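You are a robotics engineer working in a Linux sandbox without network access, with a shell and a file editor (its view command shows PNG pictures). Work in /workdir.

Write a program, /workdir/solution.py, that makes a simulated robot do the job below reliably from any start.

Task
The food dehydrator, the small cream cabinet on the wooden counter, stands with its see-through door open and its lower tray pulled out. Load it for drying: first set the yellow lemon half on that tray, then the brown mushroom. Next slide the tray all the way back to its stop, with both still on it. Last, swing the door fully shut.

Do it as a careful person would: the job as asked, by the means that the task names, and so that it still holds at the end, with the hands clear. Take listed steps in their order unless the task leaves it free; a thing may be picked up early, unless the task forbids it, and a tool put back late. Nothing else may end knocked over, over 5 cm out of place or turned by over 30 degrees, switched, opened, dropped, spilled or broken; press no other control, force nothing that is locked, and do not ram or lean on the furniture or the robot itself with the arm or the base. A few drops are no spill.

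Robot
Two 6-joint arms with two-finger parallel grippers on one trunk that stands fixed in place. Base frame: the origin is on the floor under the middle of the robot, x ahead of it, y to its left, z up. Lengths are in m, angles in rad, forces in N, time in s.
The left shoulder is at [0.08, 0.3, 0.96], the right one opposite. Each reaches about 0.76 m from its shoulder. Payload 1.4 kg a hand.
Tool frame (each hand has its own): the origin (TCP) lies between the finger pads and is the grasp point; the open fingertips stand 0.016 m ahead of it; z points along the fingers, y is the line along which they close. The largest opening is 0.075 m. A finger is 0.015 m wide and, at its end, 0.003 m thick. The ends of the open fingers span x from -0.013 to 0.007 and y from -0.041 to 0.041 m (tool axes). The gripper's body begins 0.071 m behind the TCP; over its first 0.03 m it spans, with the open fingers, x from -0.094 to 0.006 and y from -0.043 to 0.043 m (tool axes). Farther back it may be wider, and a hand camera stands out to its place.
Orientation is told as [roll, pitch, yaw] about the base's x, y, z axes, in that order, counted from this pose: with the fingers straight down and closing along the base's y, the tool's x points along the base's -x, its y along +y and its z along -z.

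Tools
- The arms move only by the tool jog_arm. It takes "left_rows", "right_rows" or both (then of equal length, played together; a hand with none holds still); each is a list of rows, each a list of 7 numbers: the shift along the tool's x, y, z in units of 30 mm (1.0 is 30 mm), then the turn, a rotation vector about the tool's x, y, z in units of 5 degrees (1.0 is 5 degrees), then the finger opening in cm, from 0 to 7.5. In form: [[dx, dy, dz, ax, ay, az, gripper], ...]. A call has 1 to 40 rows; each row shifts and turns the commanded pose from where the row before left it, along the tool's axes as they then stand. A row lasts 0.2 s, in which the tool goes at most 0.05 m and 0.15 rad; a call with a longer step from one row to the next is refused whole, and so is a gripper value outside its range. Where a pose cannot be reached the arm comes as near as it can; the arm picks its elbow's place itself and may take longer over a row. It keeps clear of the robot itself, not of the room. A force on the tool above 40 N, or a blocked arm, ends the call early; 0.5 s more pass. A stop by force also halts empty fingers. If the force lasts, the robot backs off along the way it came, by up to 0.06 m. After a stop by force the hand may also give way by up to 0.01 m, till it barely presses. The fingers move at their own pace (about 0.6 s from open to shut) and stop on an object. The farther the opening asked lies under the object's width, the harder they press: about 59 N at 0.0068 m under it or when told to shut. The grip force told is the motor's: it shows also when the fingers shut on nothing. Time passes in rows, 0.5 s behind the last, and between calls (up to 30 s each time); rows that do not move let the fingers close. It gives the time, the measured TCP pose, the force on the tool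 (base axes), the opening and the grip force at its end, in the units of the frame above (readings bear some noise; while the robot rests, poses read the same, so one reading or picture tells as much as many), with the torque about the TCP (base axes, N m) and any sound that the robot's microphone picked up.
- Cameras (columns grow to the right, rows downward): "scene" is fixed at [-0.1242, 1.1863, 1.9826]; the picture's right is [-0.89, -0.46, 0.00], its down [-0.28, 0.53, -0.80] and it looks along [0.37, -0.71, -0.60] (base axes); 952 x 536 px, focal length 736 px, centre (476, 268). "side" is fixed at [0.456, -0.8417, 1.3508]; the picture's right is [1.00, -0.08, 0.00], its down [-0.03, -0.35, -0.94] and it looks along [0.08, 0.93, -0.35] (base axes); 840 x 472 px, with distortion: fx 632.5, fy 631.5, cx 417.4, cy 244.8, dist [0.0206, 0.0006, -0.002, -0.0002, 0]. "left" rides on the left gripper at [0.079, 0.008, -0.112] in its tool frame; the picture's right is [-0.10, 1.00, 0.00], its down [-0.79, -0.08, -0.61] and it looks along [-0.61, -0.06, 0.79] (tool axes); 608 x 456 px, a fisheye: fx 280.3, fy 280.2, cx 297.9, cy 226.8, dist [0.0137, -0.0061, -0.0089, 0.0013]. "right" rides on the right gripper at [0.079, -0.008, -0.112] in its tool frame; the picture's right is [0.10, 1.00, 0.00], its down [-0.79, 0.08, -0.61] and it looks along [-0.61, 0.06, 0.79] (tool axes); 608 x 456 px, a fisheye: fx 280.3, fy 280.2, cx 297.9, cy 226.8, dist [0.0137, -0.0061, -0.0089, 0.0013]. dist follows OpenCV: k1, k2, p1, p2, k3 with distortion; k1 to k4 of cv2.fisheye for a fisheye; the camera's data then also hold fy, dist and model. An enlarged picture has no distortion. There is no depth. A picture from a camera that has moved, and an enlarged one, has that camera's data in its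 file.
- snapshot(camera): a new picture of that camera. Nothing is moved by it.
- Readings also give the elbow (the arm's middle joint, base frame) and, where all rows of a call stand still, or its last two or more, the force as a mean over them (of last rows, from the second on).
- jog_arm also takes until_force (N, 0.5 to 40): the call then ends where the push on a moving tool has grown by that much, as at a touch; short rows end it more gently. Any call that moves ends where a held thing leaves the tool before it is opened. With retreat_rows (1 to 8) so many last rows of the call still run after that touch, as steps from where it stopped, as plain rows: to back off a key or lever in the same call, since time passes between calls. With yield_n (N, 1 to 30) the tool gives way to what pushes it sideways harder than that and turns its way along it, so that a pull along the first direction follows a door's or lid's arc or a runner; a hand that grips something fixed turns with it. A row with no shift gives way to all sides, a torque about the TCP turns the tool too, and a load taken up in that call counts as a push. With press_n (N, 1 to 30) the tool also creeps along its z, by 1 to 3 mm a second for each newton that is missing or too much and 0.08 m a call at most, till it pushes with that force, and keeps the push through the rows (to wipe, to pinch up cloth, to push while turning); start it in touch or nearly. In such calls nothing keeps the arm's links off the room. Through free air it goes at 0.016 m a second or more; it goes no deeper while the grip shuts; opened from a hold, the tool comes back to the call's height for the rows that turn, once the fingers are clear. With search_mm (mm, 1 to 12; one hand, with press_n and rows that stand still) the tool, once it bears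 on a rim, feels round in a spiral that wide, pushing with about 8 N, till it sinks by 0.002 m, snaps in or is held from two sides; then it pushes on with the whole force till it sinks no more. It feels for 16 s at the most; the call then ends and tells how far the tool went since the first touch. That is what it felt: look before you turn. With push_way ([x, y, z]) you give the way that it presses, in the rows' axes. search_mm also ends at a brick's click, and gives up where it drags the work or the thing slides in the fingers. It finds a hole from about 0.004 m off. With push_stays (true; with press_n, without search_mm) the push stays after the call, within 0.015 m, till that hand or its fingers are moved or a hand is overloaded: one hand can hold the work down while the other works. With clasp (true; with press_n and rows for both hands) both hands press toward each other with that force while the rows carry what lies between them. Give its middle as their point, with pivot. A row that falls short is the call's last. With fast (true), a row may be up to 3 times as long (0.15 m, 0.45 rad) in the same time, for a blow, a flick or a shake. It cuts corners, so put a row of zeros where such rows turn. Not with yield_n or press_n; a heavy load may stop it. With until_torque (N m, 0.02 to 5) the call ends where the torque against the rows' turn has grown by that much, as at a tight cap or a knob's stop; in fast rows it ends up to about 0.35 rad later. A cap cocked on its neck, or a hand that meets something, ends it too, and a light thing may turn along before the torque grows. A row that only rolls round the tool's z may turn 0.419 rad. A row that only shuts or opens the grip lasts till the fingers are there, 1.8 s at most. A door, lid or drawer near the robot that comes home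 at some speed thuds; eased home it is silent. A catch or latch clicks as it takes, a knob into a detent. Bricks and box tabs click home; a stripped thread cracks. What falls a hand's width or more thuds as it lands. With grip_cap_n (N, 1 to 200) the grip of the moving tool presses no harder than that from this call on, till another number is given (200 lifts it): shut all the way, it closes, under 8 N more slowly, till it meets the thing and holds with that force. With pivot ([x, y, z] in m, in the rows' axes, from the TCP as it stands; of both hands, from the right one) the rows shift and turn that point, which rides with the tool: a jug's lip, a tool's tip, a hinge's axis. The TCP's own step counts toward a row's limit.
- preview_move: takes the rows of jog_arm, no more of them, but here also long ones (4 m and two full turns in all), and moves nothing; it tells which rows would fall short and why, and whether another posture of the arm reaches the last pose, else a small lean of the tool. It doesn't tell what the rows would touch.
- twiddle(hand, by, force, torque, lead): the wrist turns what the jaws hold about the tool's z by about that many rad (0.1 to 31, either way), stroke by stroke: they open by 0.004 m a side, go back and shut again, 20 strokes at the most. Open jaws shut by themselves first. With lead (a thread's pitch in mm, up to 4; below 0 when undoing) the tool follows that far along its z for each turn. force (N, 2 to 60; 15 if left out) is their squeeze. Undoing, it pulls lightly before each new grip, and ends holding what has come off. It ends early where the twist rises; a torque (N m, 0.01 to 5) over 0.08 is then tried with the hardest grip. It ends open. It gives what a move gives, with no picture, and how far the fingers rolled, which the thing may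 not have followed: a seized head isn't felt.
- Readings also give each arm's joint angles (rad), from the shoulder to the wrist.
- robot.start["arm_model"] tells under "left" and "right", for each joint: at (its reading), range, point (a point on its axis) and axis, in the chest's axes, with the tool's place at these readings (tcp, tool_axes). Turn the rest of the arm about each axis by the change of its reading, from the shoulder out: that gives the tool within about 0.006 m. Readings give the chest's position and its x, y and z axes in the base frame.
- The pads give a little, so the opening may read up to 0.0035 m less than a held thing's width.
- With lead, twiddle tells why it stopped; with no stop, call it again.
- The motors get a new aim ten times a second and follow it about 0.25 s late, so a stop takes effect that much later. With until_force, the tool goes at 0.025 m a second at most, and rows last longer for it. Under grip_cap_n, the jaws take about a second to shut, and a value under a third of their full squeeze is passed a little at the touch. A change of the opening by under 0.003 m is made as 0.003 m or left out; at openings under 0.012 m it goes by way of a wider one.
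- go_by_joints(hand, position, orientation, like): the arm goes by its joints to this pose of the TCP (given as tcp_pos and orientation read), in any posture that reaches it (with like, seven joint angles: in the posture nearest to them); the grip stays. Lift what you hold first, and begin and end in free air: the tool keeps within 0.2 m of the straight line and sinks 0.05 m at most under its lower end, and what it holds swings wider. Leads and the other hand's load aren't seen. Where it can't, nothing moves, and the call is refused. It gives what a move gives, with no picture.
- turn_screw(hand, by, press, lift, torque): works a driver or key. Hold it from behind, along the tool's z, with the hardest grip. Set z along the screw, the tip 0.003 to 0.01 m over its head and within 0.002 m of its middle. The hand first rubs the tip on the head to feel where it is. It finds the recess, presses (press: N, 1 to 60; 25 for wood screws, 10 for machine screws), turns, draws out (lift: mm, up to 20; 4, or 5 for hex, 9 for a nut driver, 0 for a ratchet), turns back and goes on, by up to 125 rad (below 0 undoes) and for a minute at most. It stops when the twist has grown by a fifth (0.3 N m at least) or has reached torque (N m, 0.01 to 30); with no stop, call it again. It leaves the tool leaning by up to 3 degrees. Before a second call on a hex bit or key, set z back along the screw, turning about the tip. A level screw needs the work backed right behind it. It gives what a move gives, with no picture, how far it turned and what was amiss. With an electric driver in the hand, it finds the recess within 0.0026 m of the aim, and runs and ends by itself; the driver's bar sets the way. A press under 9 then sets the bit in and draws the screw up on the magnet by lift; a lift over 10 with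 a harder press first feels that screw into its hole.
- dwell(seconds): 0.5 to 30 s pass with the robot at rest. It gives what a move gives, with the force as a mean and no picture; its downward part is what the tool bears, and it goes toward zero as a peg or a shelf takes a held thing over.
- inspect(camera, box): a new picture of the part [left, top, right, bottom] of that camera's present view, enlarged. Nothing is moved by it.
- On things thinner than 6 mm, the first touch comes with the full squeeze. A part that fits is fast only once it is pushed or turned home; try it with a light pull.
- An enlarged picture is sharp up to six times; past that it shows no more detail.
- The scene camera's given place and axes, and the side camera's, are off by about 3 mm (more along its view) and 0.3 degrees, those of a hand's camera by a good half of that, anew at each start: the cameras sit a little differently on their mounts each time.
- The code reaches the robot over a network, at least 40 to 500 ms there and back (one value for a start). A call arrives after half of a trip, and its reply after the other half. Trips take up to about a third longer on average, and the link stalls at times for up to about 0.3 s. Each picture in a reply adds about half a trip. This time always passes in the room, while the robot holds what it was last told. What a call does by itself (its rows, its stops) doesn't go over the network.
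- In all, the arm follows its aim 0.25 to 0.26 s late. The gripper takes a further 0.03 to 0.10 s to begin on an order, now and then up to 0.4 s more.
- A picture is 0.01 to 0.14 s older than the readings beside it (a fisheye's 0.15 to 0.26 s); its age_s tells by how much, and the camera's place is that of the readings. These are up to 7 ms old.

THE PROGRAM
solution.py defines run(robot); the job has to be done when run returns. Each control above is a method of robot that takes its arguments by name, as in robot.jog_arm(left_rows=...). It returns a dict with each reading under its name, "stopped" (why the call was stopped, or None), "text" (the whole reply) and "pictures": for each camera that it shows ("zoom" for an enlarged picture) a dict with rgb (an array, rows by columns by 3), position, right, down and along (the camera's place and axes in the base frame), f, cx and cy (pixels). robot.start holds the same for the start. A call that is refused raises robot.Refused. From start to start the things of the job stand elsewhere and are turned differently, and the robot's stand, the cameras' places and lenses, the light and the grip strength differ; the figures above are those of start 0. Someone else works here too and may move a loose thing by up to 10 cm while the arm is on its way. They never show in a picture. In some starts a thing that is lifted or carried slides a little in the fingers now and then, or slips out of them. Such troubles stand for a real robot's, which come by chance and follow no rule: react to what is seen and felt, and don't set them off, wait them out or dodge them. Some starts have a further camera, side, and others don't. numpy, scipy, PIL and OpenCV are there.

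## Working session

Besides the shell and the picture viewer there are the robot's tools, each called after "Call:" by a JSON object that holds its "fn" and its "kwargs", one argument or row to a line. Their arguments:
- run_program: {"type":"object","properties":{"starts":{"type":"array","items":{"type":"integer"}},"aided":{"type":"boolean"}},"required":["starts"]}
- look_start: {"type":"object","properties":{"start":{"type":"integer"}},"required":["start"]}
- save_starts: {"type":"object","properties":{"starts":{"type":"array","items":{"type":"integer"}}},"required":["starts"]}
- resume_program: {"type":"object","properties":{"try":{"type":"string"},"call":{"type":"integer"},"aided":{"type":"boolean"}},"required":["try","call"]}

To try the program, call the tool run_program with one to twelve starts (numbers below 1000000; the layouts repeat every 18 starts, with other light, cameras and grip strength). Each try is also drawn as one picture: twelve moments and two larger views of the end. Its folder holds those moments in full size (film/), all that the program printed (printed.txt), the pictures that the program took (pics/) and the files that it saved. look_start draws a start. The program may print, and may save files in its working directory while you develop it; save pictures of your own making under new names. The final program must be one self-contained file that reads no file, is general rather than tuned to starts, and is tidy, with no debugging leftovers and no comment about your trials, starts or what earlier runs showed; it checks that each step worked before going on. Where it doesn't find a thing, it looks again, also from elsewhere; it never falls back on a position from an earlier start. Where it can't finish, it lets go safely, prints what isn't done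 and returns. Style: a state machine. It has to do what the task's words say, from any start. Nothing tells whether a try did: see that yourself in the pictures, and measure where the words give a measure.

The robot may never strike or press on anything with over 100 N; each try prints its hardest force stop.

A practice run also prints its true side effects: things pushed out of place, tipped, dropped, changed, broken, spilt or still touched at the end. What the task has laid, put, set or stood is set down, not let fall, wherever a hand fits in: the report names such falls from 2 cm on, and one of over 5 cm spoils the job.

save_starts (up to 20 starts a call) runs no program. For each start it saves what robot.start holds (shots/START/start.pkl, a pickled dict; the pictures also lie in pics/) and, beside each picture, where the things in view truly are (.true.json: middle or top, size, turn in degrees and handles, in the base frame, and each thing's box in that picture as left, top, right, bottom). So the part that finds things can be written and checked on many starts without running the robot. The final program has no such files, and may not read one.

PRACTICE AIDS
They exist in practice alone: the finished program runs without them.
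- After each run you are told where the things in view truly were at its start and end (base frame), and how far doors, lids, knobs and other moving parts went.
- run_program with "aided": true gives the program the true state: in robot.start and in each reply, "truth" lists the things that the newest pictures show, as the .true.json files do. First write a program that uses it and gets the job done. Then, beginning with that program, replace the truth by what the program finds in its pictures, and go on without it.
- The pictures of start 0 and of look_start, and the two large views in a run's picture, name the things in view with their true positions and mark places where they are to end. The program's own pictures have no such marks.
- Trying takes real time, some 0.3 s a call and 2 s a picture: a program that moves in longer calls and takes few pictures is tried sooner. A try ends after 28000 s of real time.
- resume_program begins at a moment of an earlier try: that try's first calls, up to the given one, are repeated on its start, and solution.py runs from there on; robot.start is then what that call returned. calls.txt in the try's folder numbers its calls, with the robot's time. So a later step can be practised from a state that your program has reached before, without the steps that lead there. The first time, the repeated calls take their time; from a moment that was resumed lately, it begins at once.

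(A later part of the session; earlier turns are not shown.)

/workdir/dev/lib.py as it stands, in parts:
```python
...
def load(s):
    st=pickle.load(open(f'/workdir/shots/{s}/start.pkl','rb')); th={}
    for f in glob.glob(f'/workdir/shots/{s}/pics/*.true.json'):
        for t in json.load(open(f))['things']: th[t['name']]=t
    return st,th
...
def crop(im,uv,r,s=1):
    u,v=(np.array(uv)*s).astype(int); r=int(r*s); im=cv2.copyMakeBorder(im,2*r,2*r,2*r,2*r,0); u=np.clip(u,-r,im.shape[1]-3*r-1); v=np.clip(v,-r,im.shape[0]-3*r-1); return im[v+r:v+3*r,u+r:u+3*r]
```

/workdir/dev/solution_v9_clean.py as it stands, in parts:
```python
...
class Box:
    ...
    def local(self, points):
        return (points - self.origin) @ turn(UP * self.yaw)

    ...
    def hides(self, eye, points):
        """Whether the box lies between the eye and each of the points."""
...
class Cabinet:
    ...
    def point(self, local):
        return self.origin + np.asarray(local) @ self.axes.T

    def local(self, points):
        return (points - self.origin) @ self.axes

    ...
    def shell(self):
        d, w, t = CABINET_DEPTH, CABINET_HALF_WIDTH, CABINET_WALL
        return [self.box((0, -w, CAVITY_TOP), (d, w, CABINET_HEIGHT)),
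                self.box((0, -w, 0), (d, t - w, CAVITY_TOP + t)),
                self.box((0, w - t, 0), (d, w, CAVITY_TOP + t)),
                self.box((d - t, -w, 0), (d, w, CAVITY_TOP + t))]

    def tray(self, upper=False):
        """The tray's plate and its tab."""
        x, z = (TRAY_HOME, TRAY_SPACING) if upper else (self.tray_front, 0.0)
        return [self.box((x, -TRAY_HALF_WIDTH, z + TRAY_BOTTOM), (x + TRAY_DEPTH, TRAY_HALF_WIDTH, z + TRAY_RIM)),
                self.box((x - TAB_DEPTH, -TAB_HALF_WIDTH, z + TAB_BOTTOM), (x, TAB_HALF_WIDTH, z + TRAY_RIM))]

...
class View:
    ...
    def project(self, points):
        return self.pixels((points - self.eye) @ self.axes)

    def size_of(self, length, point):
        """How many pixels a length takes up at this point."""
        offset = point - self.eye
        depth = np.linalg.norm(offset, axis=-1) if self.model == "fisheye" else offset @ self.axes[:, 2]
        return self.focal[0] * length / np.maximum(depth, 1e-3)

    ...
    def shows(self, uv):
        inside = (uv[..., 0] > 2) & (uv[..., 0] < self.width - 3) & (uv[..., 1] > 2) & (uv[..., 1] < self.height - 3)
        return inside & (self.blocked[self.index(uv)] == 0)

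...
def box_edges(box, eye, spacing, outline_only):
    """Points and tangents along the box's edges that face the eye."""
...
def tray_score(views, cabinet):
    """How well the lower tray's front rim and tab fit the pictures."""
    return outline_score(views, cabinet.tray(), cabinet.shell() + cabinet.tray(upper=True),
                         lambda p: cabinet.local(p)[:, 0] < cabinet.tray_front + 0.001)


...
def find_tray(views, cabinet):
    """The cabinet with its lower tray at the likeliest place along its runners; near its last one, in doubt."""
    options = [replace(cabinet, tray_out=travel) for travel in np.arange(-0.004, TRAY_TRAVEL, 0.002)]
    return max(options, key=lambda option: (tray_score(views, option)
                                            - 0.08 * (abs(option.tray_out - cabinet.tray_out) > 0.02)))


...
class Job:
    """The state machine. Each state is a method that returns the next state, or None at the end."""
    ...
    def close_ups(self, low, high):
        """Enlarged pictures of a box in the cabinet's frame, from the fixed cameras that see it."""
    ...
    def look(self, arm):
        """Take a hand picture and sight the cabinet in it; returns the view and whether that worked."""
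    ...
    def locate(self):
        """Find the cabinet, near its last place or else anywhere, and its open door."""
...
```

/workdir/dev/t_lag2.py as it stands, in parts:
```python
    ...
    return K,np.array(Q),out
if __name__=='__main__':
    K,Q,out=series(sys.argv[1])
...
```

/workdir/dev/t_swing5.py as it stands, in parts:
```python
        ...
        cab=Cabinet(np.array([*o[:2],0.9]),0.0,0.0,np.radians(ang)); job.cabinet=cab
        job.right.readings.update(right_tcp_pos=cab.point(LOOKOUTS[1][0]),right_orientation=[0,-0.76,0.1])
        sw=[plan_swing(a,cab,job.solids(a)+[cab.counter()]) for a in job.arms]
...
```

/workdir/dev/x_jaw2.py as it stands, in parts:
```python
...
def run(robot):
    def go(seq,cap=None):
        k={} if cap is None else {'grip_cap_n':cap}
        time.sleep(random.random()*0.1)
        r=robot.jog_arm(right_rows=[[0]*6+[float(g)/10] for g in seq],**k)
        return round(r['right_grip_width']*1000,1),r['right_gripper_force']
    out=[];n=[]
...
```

View /tmp/m079.png

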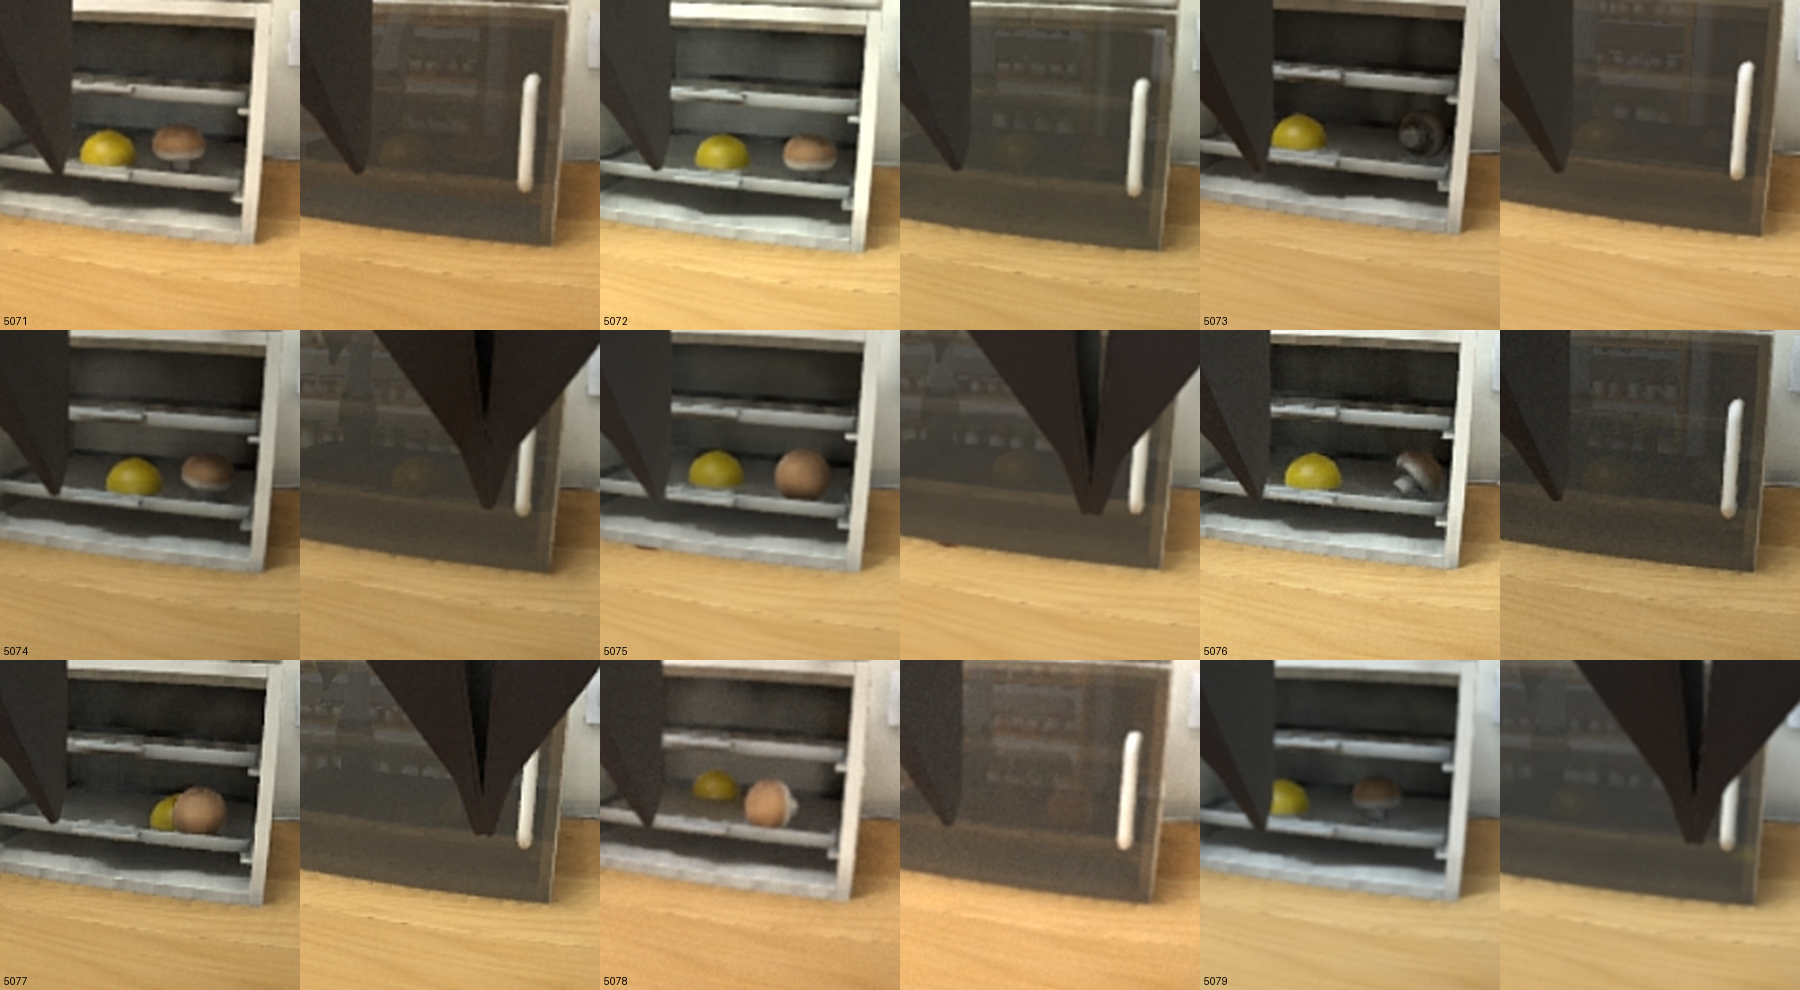

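View /workdir/runs/079_start5075/film.png

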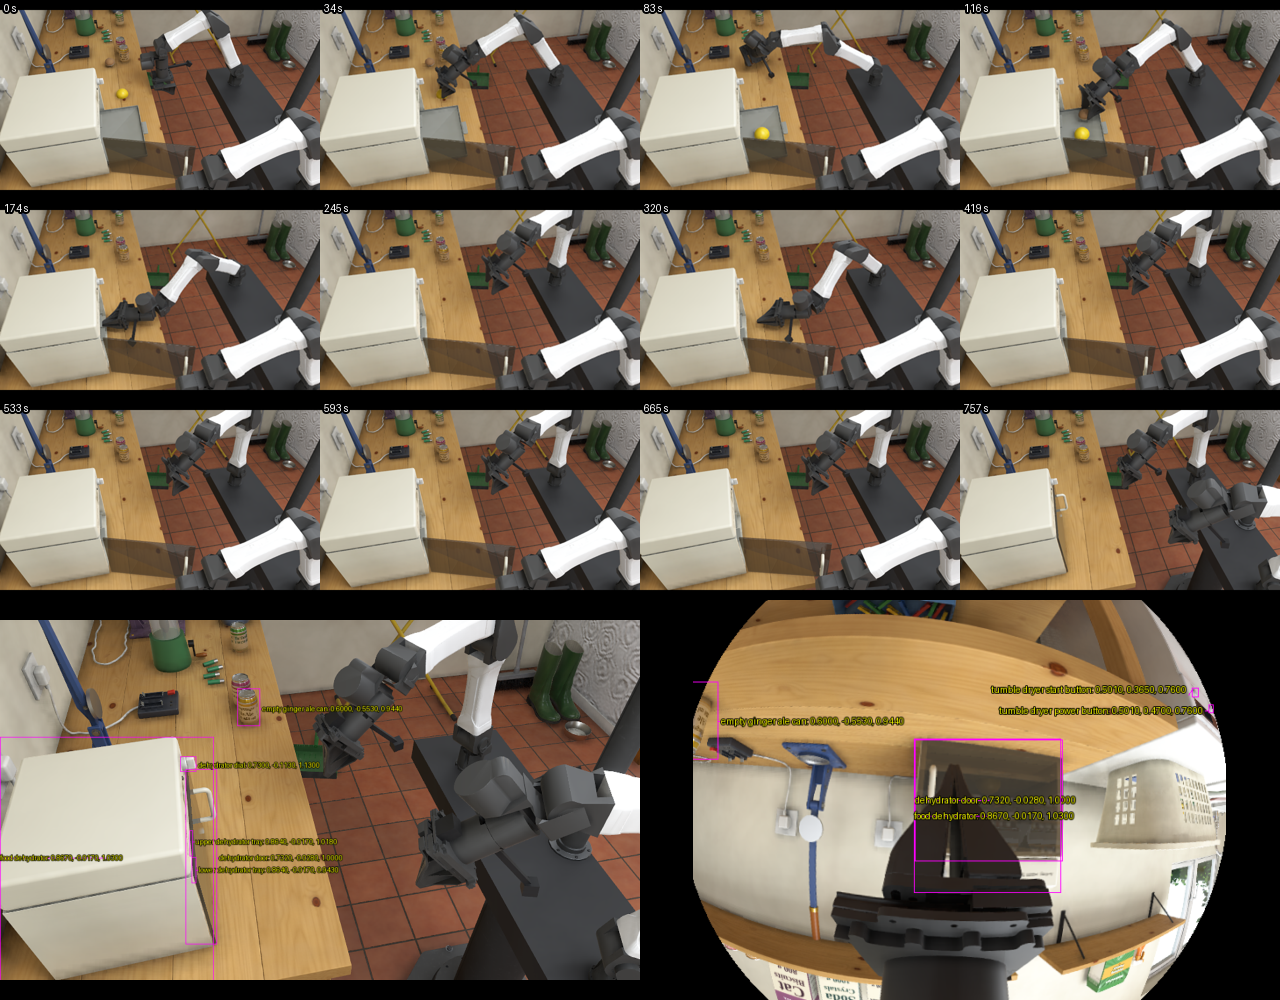

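```bash
cd /workdir/dev; cat rep.sh; sed -n 1,60p mk_replay2.py; sed -n 598,642p ../solution.py
```

```text
#!/bin/bash
# rep.sh NNN : one line of states per start
for d in /workdir/runs/$1_start*; do echo "$(basename $d): $(grep -E '^[a-z]|BLOCKED|heard|Error|  press' $d/dev.txt | sed -E 's/ t=.*//; s/ +! [0-9]+ //; s/ +press #[0-9]+ reached//; s/; the commanded.*//; s/.heard.: //' | cut -c1-90 | tr '\n' ' ' | sed 's/survey approach close_in take carry set_down/PICK/g')"; done
import pickle,sys
run,a,b=sys.argv[1],int(sys.argv[2]),int(sys.argv[3])
L=pickle.load(open(f'/workdir/runs/{run}/log.pkl','rb'))
calls=[(i,L[i][0],L[i][1]) for i in range(a+1,b+1)]
open('/workdir/solution.py','w').write(f'''CALLS={calls!r}
def run(robot):
    out=open('tip.txt','w')
    for i,n,k in CALLS:
        r=getattr(robot,n)(**k)
        T={{t["name"]:t for t in r.get("truth") or []}}; m=T.get("mushroom",{{}})
        print(i,n,len(k.get('right_rows',[])),r.get('time'),m.get("centre"),m.get("tilt"),m.get('yaw'),T.get("lower dehydrator tray",{{}}).get("now"),r.get('heard'),file=out,flush=True)
''')
    fits = [fit_edges(lambda now: [edges(now, 0.01)], [view], spread, (7, 5, 3, 2, 2), spread @ start)
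            for start in (np.zeros(count), *best[::10])]
    return max(fits, key=lambda fit: fit[2] - 0.003 * np.sum(np.linalg.solve(spread, fit[0]) ** 2))


def outline_score(views, boxes, solids, keep):
    """How well those points of the boxes' outlines that `keep` picks lie on edges in the pictures."""
    scores = []
    for view in views:
        parts = [box_edges(box, view.eye, spacing, True) for box, spacing in zip(boxes, (0.012, 0.005))]
        points, tangents = (np.vstack(column) for column in zip(*parts))
        points, tangents = points[keep(points)], tangents[keep(points)]
        uv, normal = image_normals(view, points, tangents)
        seen = view.shows(uv) & ~np.any([solid.hides(view.eye, points) for solid in solids], 0)
        scores.append(np.where(seen, view.edge_score(uv, normal, 2), 0.25).mean())
    return np.mean(scores)


def door_score(views, cabinet):
    """How well the door's rim and handle fit the pictures."""
    pane, handle = cabinet.door()
    bar = replace(handle, high=(handle.low[0] + 0.01, *handle.high[1:]))
    return outline_score(views, [pane, bar], cabinet.shell() + cabinet.tray(), lambda p: pane.local(p)[:, 1] < -0.04)


def tray_score(views, cabinet):
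    """How well the lower tray's front rim and tab fit the pictures."""
    return outline_score(views, cabinet.tray(), cabinet.shell() + cabinet.tray(upper=True),
                         lambda p: cabinet.local(p)[:, 0] < cabinet.tray_front + 0.001)


def find_door(views, cabinet, angles, bias=0.0):
    """The cabinet with its door at the likeliest of these angles; `bias` favours the wider ones."""
    options = [replace(cabinet, door_angle=angle) for angle in angles]
    return max(options, key=lambda option: door_score(views, option) + bias * option.door_angle)


def find_tray(views, cabinet):
    """The cabinet with its lower tray at the likeliest place along its runners; near its last one, in doubt."""
    options = [replace(cabinet, tray_out=travel) for travel in np.arange(-0.004, TRAY_TRAVEL, 0.002)]
    return max(options, key=lambda option: (tray_score(views, option)
                                            - 0.08 * (abs(option.tray_out - cabinet.tray_out) > 0.02)))


# ------------------------------------------------------------------ finding loose things
```

```bash
cd /workdir/runs/079_start5075; python3 - <<'E'
from PIL import Image, ImageDraw
import glob, json
fs=sorted(glob.glob('pics/*_right.png'))
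fs=[f for f in fs if int(f[5:8])>75]
print([f[5:8] for f in fs])
W,H=380,330
m=Image.new('RGB',(W*5,H*4))
for i,f in enumerate(fs[:20]):
    im=Image.open(f).convert('RGB').crop((170,90,430,316)).resize((W,H),Image.BICUBIC).rotate(180); ImageDraw.Draw(im).text((3,3),f[5:],fill=(255,0,0))
    m.paste(im,((i%5)*W,(i//5)*H))
m.save('/tmp/m.png')
E
```

```text
['078', '084', '108', '114', '134', '140', '160', '167', '185', '190', '209', '214', '232', '237', '255', '261', '279', '284', '306', '317', '322', '337']
```

View /tmp/m.png

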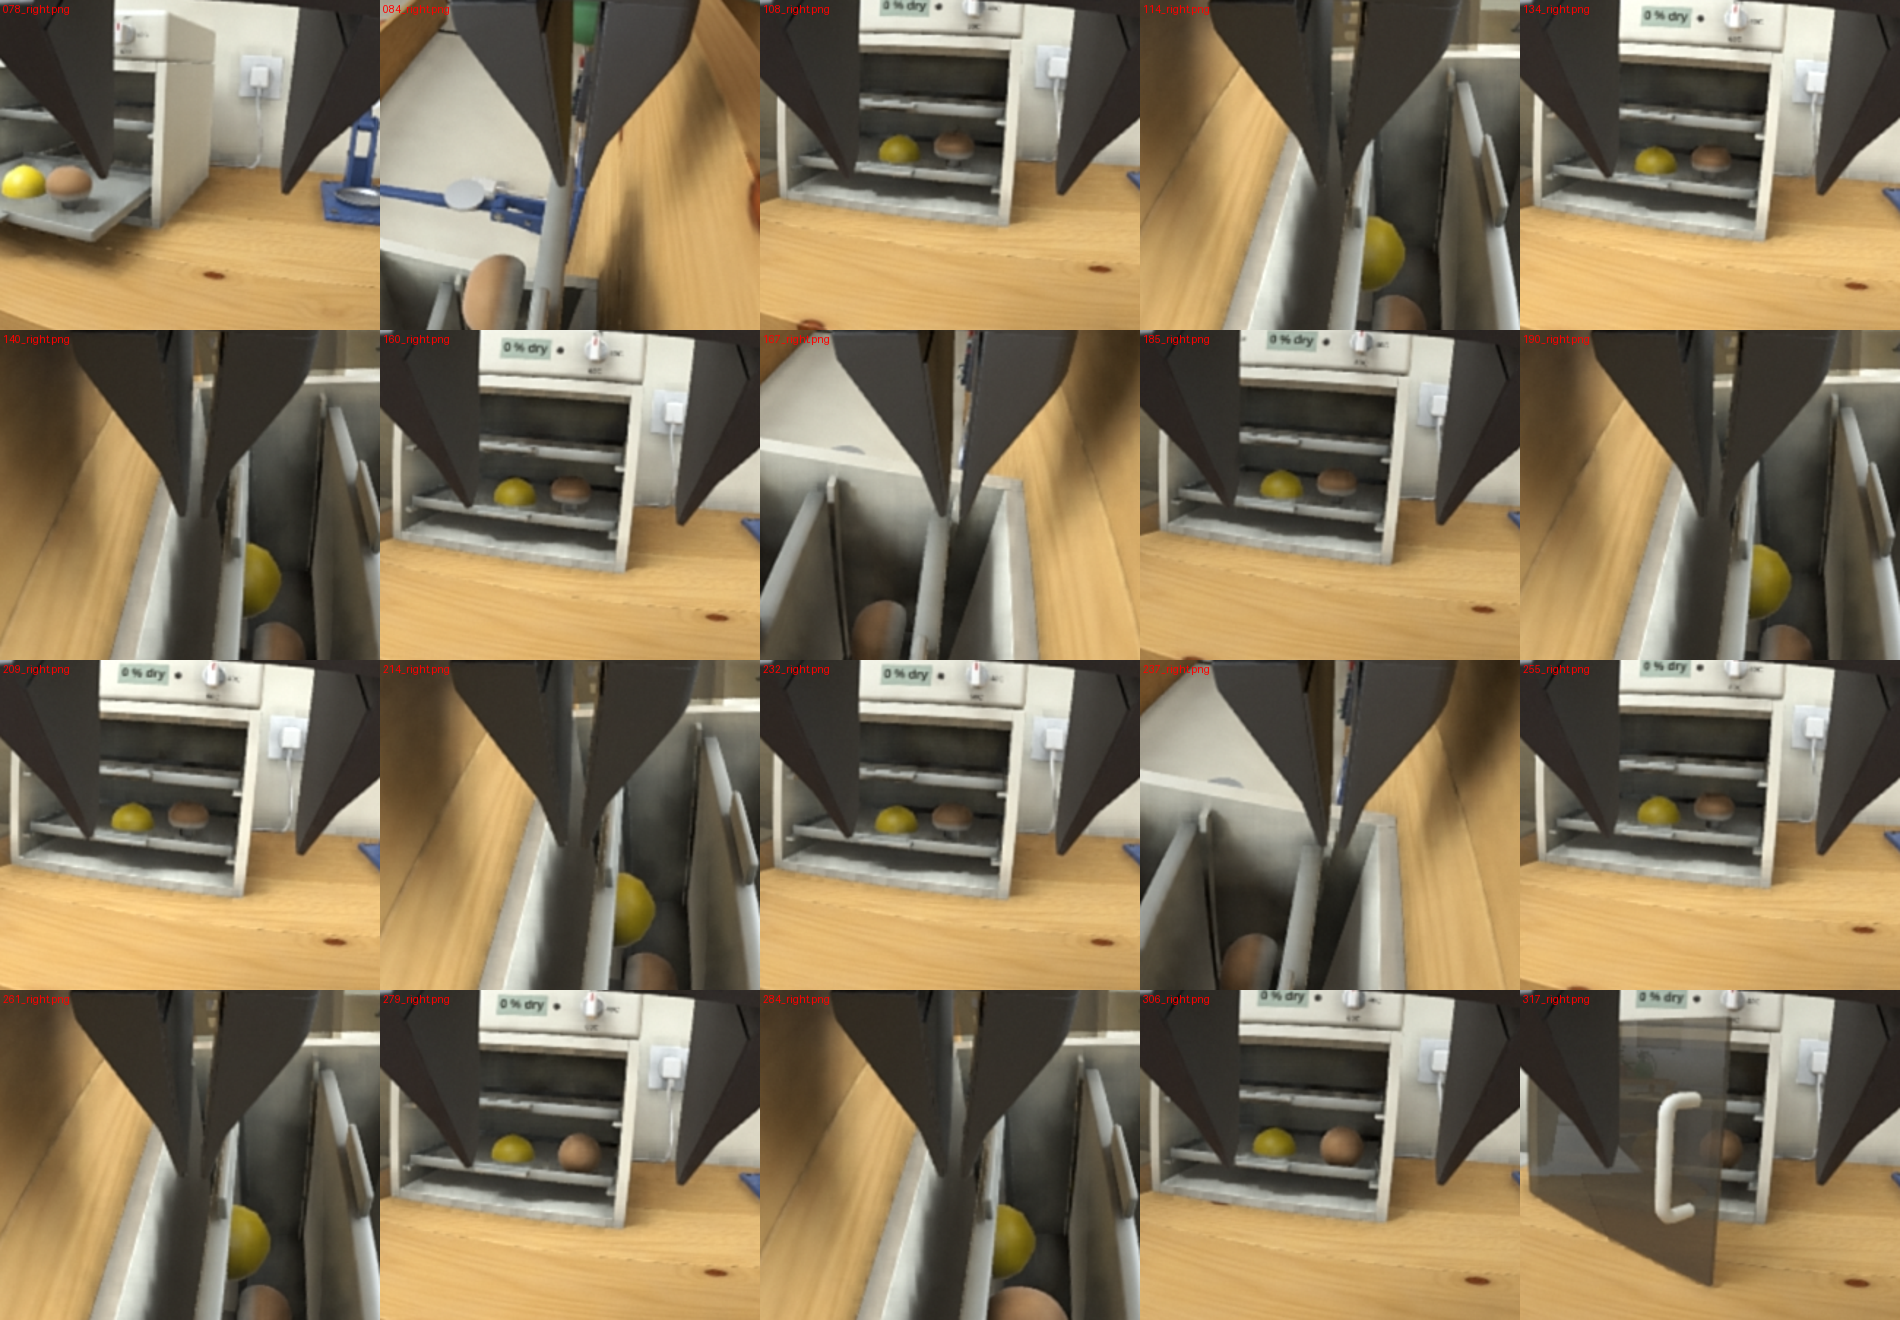

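```bash
cd /workdir/dev; ls ../runs/079_start5075/pics | grep png | sed -n 18,60p | tr '\n' ' '; cat ../runs/079_start5075/pics/108_right.json; echo; cat ../runs/079_start5075/pics/109_zoom.json; echo; cat _sol.py | head -5; cat t_held3.py | head -40; sed -n 302,322p ../solution.py; sed -n 366,458p ../solution.py; sed -n 158,178p ../solution.py
```

```text
041_zoom.png 046_right.png 052_right.png 065_right.png 069_right.png 078_right.png 079_zoom.png 080_zoom.png 084_right.png 104_scene.png 105_side.png 106_zoom.png 107_zoom.png 108_right.png 109_zoom.png 110_zoom.png 114_right.png 130_scene.png 131_side.png 132_zoom.png 133_zoom.png 134_right.png 135_zoom.png 136_zoom.png 140_right.png 156_scene.png 157_side.png 158_zoom.png 159_zoom.png 160_right.png 161_zoom.png 162_zoom.png 167_right.png 181_scene.png 182_side.png 183_zoom.png 184_zoom.png 185_right.png 186_zoom.png 187_zoom.png 190_right.png 205_scene.png 206_side.png {"position": [0.3004, -0.1552, 1.0686], "right": [-0.1595, 0.9871, -0.0166], "down": [0.1119, 0.0348, 0.9932], "along": [0.9808, 0.1565, -0.1159], "f": 280.3, "cx": 297.9, "cy": 226.8, "fy": 280.2, "dist": [0.0137, -0.0061, -0.0089, 0.0013], "model": "fisheye", "age_s": 0.226}
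{"position": [0.6331, 0.5908, 1.692], "right": [-0.9798, 0.2, 0.0], "down": [0.1389, 0.6804, -0.7196], "along": [-0.1439, -0.7051, -0.6944], "f": 1009.4, "cx": 593.2, "cy": 234.4, "age_s": 0.024}
"""Load the food dehydrator: lemon half, then mushroom, on the lower tray; tray in; door shut.

The fixed cameras find the cabinet, the food and what stands in the way. The motors' readings
miss the hand's true pose by millimetres and degrees, so every grasp, set-down and push is
aimed with the hand's own camera. The job itself is the state machine in class Job.
from lib import *
K={'mushroom':MUSHROOM,'lemon half':LEMON}
def spot2(view,cabinet,food,depth,pen,least):
    ahead = unit(food.middle - view.eye); side = unit(np.cross(ahead, UP))
    middles = places(food.middle, np.stack([ahead, side, np.cross(side, ahead)], 1),(-depth, depth, 0.005), (-0.021, 0.021, 0.003), (-0.015, 0.015, 0.003))
    score = pooled([thing_scores(view, wood_colour(view, cabinet), food.kind, middles, food.axis, [])])
    best = np.argmax(score - pen * np.linalg.norm(middles - food.middle, axis=1))
    found, share = fit_food([view], replace(food, middle=middles[best]), [0.004] * 3)
    sure = score[best] > least and share > 0.68 if food.axis[2] > 0.9 else score[best] > 0.25 and share > 0.45
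    return found if sure else None
V={'now':(0.02,4,0.5),'d0':(0,4,0.5),'d5':(0.005,4,0.5),'p25':(0.02,25,0.5),'p40':(0.02,40,0.5),'d0p25':(0,25,0.5),'d0p25l':(0,25,0.3),'none':None}
res={(v,k):[] for v in V for k in K}
for run,kind,a,b,true in pickle.load(open('/tmp/held.pkl','rb')):
    va,vb=views_of(a)[0],views_of(b)[0]
    for name,p in V.items():
        m=(a['middle']-a['pose'][0])@a['pose'][1]; m0=m; seen=0
        for c,v in ((a,va),(b,vb)):
            tcp,axes=c['pose']; f=Food(K[kind],tcp+axes@m,c['axis'])
            g=p and spot2(v,Cabinet(**c['cab']),f,*p)
            if g: m=(g.middle-tcp)@axes; seen+=1
        e=(tcp+axes@m-true)*1000
        res[name,kind].append((np.linalg.norm(e[:2]),(axes@(m-m0))[2]*1000,seen,run))
for (name,kind),R in res.items():
    e=np.array([r[0] for r in R]); z=np.array([r[1] for r in R])
    print(f'{kind[:5]} {name:7s} xy',np.percentile(e,[50,75,90,95,100]).round(1),'dz',np.percentile(z,[0,5,25,50,75,95,100]).round(1),'seen',np.mean([r[2] for r in R]).round(2),R[np.argmax(e)][3])
    first; `blocked` marks the pixels that show the robot itself.
    """

    def __init__(self, picture):
        self.picture = picture
        self.eye = np.array(picture["position"], float)
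        self.axes = np.stack([picture["right"], picture["down"], picture["along"]], 1).astype(float)
        self.focal = np.array([picture["f"], picture.get("fy", picture["f"])], float)
        self.centre = np.array([picture["cx"], picture["cy"]], float) - 0.5
        self.model = picture.get("model")
        self.height, self.width = picture["rgb"].shape[:2]
        self.blocked = np.zeros((self.height, self.width), np.uint8)
        light = np.log(cv2.GaussianBlur(picture["rgb"].astype(np.float32), (0, 0), 0.9) + 8.0)
        red, green, blue = cv2.split(light)
        self.colour = cv2.merge([(red + green + blue) / 3, red - blue, red - green - (red - blue) / 3])
        weighted = self.colour * np.float32([1.0, 1.0, 3.0])
        self.slope = [cv2.Sobel(weighted, cv2.CV_32F, dx, 1 - dx, ksize=3, scale=1 / 8) for dx in (1, 0)]
        self.maps = {}
        if self.model == "fisheye":
            v, u = np.mgrid[:self.height, :self.width]
            self.blocked[np.hypot(u - self.centre[0], v - self.centre[1]) > 1.1 * self.focal[0]] = 1
                u, v = np.clip(self.project(centre), -1e4, 1e4)
                cv2.circle(self.blocked, (int(u), int(v)), int(self.size_of(radius + margin, centre)), 1, -1)

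    def contrast(self, uv, normal):
        """The change of colour per pixel across an edge with this normal."""
        if uv.size == 0:
            return np.zeros(uv.shape[:-1])
        dx, dy = (cv2.remap(slope, uv.astype(np.float32), None, cv2.INTER_LINEAR) for slope in self.slope)
        return np.linalg.norm(dx * normal[..., :1] + dy * normal[..., 1:], axis=-1)

    def edge_maps(self, reach):
        """For each direction, how surely (0 to 255) an edge runs that way within about `reach` pixels."""
        if reach not in self.maps:
            if 0 not in self.maps:
                self.maps[0] = [self.thin_edges(k * np.pi / EDGE_DIRECTIONS) for k in range(EDGE_DIRECTIONS)]
            disc = cv2.getStructuringElement(cv2.MORPH_ELLIPSE, (2 * int(reach / 2 + 0.5) + 1,) * 2)
            self.maps[reach] = np.stack([cv2.GaussianBlur(cv2.dilate(m, disc), (0, 0), reach / 2)
                                         for m in self.maps[0]])
        return self.maps[reach]

    def thin_edges(self, angle):
        c, s = float(np.cos(angle)), float(np.sin(angle))
        across = np.linalg.norm(self.slope[0] * c + self.slope[1] * s, axis=-1)
        along = np.linalg.norm(self.slope[1] * c - self.slope[0] * s, axis=-1)
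        strength = np.maximum(across - 1.5 * along - 0.004, 0)
        return np.rint(255 * strength / (strength + 0.025) * (1 - self.blocked)).astype(np.uint8)

    def edge_score(self, uv, normal, reach):
        direction = np.rint(np.arctan2(normal[..., 1], normal[..., 0]) * EDGE_DIRECTIONS / np.pi)
        return self.edge_maps(reach)[(direction.astype(int) % EDGE_DIRECTIONS, *self.index(uv))] / 255

    def nearest_edges(self, uv, normal, reach):
        """Along each normal: the offset (pixels) of the likeliest edge, and how clear it is."""
        steps = np.arange(-np.ceil(reach) - 1, np.ceil(reach) + 1.1, 0.5)
        line = uv[:, None] + steps[:, None] * normal[:, None]
        profile = self.contrast(line, normal[:, None])
        before, here, after = profile[:, :-2], profile[:, 1:-1], profile[:, 2:]
        clear = np.where((here >= before) & (here > after), here / (here + 0.04), 0) * self.shows(line[:, 1:-1])
        best = np.argmax(clear * np.exp(-0.5 * (steps[1:-1] / reach) ** 2), 1)
        pick = np.arange(len(uv)), best
        bend = np.minimum(before[pick] - 2 * here[pick] + after[pick], -1e-9)
        return steps[1:-1][best] + 0.25 * np.clip((before[pick] - after[pick]) / bend, -1, 1), clear[pick]


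def image_normals(view, points, tangents):
    uv = view.project(points)
    way = unit(view.project(points + 1e-3 * tangents) - uv)
    return uv, np.stack([way[..., 1], -way[..., 0]], -1)


def moved(picture, twist, position):
    """The same picture, with its camera turned by the matrix `twist` and put at `position`."""
    return {**picture, "position": position, **{name: twist @ picture[name] for name in ("right", "down", "along")}}


def hand_view(picture, tcp, axes, opening):
    """A hand camera's picture, with the gripper marked."""
    view = View(picture)
    g = opening / 2
    finger = np.array([[0.008, g - 0.001, 0.017], [-0.014, g - 0.001, 0.017], [0.008, g + 0.005, 0.017],
                       [0.008, g + 0.028, -0.057], [0.008, g - 0.001, -0.07], [0.008, g + 0.028, -0.068],
                       [-0.05, g - 0.001, -0.05], [-0.085, g + 0.012, -0.06]])
    body = np.array([[x, y, z] for x in (-0.094, 0.008) for y in (-0.052, 0.052) for z in (-0.06, -0.2)])
    for corners in (finger, finger * [1, -1, 1], body):
        uv = view.project(tcp + corners @ axes.T)
        cv2.fillConvexPoly(view.blocked, cv2.convexHull(np.rint(uv).astype(np.int32)), 1)
    view.blocked = cv2.dilate(view.blocked, np.ones((7, 7), np.uint8))
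    return view


# ------------------------------------------------------------------ finding the cabinet

GOOD_FIT = 0.55                     # the share of a model's edge points that have to find their edge


def box_edges(box, eye, spacing, outline_only):
    """Points and tangents along the box's edges that face the eye."""
    low, high, seen_from = np.array(box.low), np.array(box.high), box.local(eye)
    axes = turn(UP * box.yaw)
    points, tangents = [], []
    for k in range(3):
        i, j = (k + 1) % 3, (k + 2) % 3
        count = max(1, round((high[k] - low[k]) / spacing))
        for a, faces_a in ((low[i], seen_from[i] < low[i]), (high[i], seen_from[i] > high[i])):
            for b, faces_b in ((low[j], seen_from[j] < low[j]), (high[j], seen_from[j] > high[j])):
                if (faces_a != faces_b) if outline_only else (faces_a or faces_b):
                    p = np.empty((count, 3))
                    p[:, i], p[:, j] = a, b
                    p[:, k] = low[k] + (np.arange(count) + 0.5) / count * (high[k] - low[k])
                    points.append(box.origin + p @ axes.T)
                    tangents.append(np.tile(axes[:, k], (count, 1)))
    return np.vstack(points), np.vstack(tangents)

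        return Box(self.origin, self.yaw, low, high)

    def shell(self):
        d, w, t = CABINET_DEPTH, CABINET_HALF_WIDTH, CABINET_WALL
        return [self.box((0, -w, CAVITY_TOP), (d, w, CABINET_HEIGHT)),
                self.box((0, -w, 0), (d, t - w, CAVITY_TOP + t)),
                self.box((0, w - t, 0), (d, w, CAVITY_TOP + t)),
                self.box((d - t, -w, 0), (d, w, CAVITY_TOP + t))]

    def tray(self, upper=False):
        """The tray's plate and its tab."""
        x, z = (TRAY_HOME, TRAY_SPACING) if upper else (self.tray_front, 0.0)
        return [self.box((x, -TRAY_HALF_WIDTH, z + TRAY_BOTTOM), (x + TRAY_DEPTH, TRAY_HALF_WIDTH, z + TRAY_RIM)),
                self.box((x - TAB_DEPTH, -TAB_HALF_WIDTH, z + TAB_BOTTOM), (x, TAB_HALF_WIDTH, z + TRAY_RIM))]

    def door(self):
        """The pane and its handle, in a frame whose -Y runs along the door and -X out of it."""
        hinge, yaw, t = self.point(HINGE), self.yaw - self.door_angle, DOOR_HALF_THICKNESS
        return [Box(hinge, yaw, (-t, -DOOR_WIDTH, 0.003), (t, 0, DOOR_TOP)),
                Box(hinge, yaw, (-HANDLE_STANDOFF, -HANDLE_RADIUS - 0.006, 0.055), (0, 0.006 - HANDLE_RADIUS, 0.145))]
```

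```bash
cd /workdir/dev; cat > t_trayin.py <<'E'
import sys, glob, json, pickle, os, importlib.util
import numpy as np
from PIL import Image
spec=importlib.util.spec_from_file_location('S','/workdir/dev/solution_v9_clean.py'); S=importlib.util.module_from_spec(spec); sys.modules['S']=S; spec.loader.exec_module(S)
from scipy.spatial.transform import Rotation
base=pickle.load(open(sorted(glob.glob('/workdir/shots/*/start.pkl'))[0],'rb'))
def pic(f):
    p=json.load(open(f[:-4]+'.json')); p={k:(np.array(v) if isinstance(v,list) else v) for k,v in p.items()}
    p['rgb']=np.array(Image.open(f).convert('RGB')); return p
CT=np.array([[0.10,1.0,0],[-0.79,0.08,-0.61],[-0.61,0.06,0.79]]).T
u,_,vt=np.linalg.svd(CT); CT=u@vt
def readings(p):
    C=np.stack([p['right'],p['down'],p['along']],1); u,_,vt=np.linalg.svd(C@CT.T); A=u@vt
    return p['position']-A@[0.079,-0.008,-0.112], Rotation.from_matrix(A@S.FINGERS_DOWN).as_euler('xyz')
class Rob:
    class Refused(Exception): pass
    def __init__(s,files,start): s.files=files; s.start=start
    def snapshot(s,camera): f=s.files.pop(0); assert camera in f,(camera,f); return {'pictures':{camera:pic(f)}}
    def inspect(s,camera,box): f=s.files.pop(0); assert 'zoom' in f,f; return {'pictures':{'zoom':pic(f)}}
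def cases(run):
    fs=sorted(glob.glob(f'/workdir/runs/{run}/pics/*.png')); kinds=[f.split('_')[-1][:-4] for f in fs]
    out=[]
    for i,k in enumerate(kinds):
        if k=='scene' and i>6:
            j=i
            while j<len(fs) and kinds[j]!='right' and kinds[j]!='left': j+=1
            if j<len(fs) and kinds[j]=='right':
                e=j+1
                while e<len(fs) and kinds[e]=='zoom': e+=1
                out.append((fs[i:e],fs[j]))
    return out
def survey(files,rf):
    st=dict(base); st['pictures']={n:None for n in ('scene','side') if any(n in f for f in files)}
    st['right_tcp_pos'],st['right_orientation']=readings(pic(rf)); st['right_grip_width']=0.075
    job=S.Job(Rob(list(files),st)); job.locate()
    view,ok=job.look(job.right)
    views=[view]+job.close_ups((-S.COUNTER_AHEAD,-0.62,0.0),(0.05,0.13,0.05))
    return job,views,ok
if __name__=='__main__':
    T=np.arange(-0.004,0.04,0.002)
    print('      ',' '.join(f'{t*1000:3.0f}' for t in T))
    for run in sys.argv[1:]:
        for files,rf in cases(run)[:3]:
            job,views,ok=survey(files,rf); c=S.replace(job.cabinet,tray_out=0.0)
            print(run,rf[-13:-10],ok,c.origin.round(4),round(np.degrees(c.yaw),1),'est',round(S.find_tray(views,c).tray_out*1000))
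            for v in views: print('      ',' '.join(f'{S.tray_score([v],S.replace(c,tray_out=t))*100:3.0f}' for t in T))
E
python3 t_trayin.py 079_start5075 079_start5076 079_start5077
```

```text
        -4  -2   0   2   4   6   8  10  12  14  16  18  20  22  24  26  28  30  32  34  36  38
079_start5075 108 True [ 0.7172 -0.0201  0.9002] 0.0 est 28
        50  51  51  52  53  53  52  52  53  53  53  52  53  52  52  52  52  52  53  54  55  58
        23  30  35  33  45  48  39  38  31  23  16  22  28  29  31  50  59  46  29  25  22  20
        29  27  32  32  29  34  42  43  45  41  33  26  29  34  30  37  52  59  57  43  31  25
079_start5075 134 True [ 0.7175 -0.0207  0.9002] 0.1 est 28
        50  51  52  53  54  55  55  55  56  56  57  58  58  59  61  62  63  64  65  66  66  68
        23  30  34  33  45  47  39  38  32  24  17  22  27  27  30  50  59  46  28  24  23  22
        28  27  33  32  30  35  43  44  44  38  32  27  33  34  29  38  54  60  56  40  32  26
079_start5075 160 True [ 0.7176 -0.0207  0.9002] 0.1 est 28
        50  52  52  53  55  56  55  56  57  56  56  57  56  59  59  59  61  62  64  65  66  69
        22  30  34  33  45  48  39  38  31  24  18  22  28  29  30  50  58  46  29  24  23  22
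        28  27  33  32  30  37  44  43  43  36  30  25  31  34  31  40  55  60  55  39  30  24
079_start5076 129 True [0.718  0.0295 0.8997] 0.2 est 0
        71  71  71  70  69  66  65  65  63  61  59  57  54  52  49  49  48  48  48  48  48  49
        40  43  46  39  31  29  23  16  14  14  20  31  32  33  33  26  19  17  16  23  29  35
        21  30  35  34  26  32  38  39  30  22  16  26  35  31  24  42  55  49  32  25  16  15
079_start5077 220 True [ 0.7662 -0.0198  0.8999] 0.1 est 0
        49  50  51  51  52  54  54  55  55  55  55  55  55  55  56  56  57  58  59  59  59  60
        34  37  38  35  26  19  13  10   8   9  18  26  28  30  27  16  14  11  10  20  25  32
        34  41  47  47  42  25  19  21  22  19  18  24  27  29  27  31  29  24  27  29  22  15
```

```bash
cd /workdir/dev; cat > /tmp/ov.py <<'E'
import sys; sys.path.insert(0,'/workdir/dev')
from t_trayin import *
import cv2
rows=[]
for run in sys.argv[1:]:
    files,rf=cases(run)[0]; job,views,ok=survey(files,rf); row=[]
    for v in views:
        c=S.replace(job.cabinet,tray_out=0.0)
        mid=v.project(c.point([0.0,0,0.05])); half=v.size_of(0.17,c.point([0,0,0.05])); k=600/(2*half)
        M=np.array([[k,0,300-k*mid[0]],[0,k,200-k*mid[1]]]); im=cv2.warpAffine(v.picture['rgb'],M,(600,400),flags=cv2.INTER_CUBIC)
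        for out,col in ((0.0,(0,255,0)),(0.028,(255,0,0))):
            c=S.replace(job.cabinet,tray_out=out)
            for box,sp in zip(c.tray(),(0.012,0.005)):
                p,t=S.box_edges(box,v.eye,sp,True); p=p[c.local(p)[:,0]<c.tray_front+0.001]
                if not len(p): continue
                uv=v.project(p); seen=v.shows(uv)&~np.any([s.hides(v.eye,p) for s in c.shell()+c.tray(upper=True)],0)
                for q in uv[seen]: cv2.circle(im,tuple(int(round(a)) for a in M@[*q,1]),1,col,-1)
        row.append(im)
    while len(row)<3: row.append(np.zeros_like(im))
    rows.append(np.hstack(row))
Image.fromarray(np.vstack(rows)).save('/tmp/m.png')
E
python3 /tmp/ov.py 079_start5075 079_start5076; cat > ../solution.py <<'E'
def run(robot):
    pass
E
```

```text
(no output)
```

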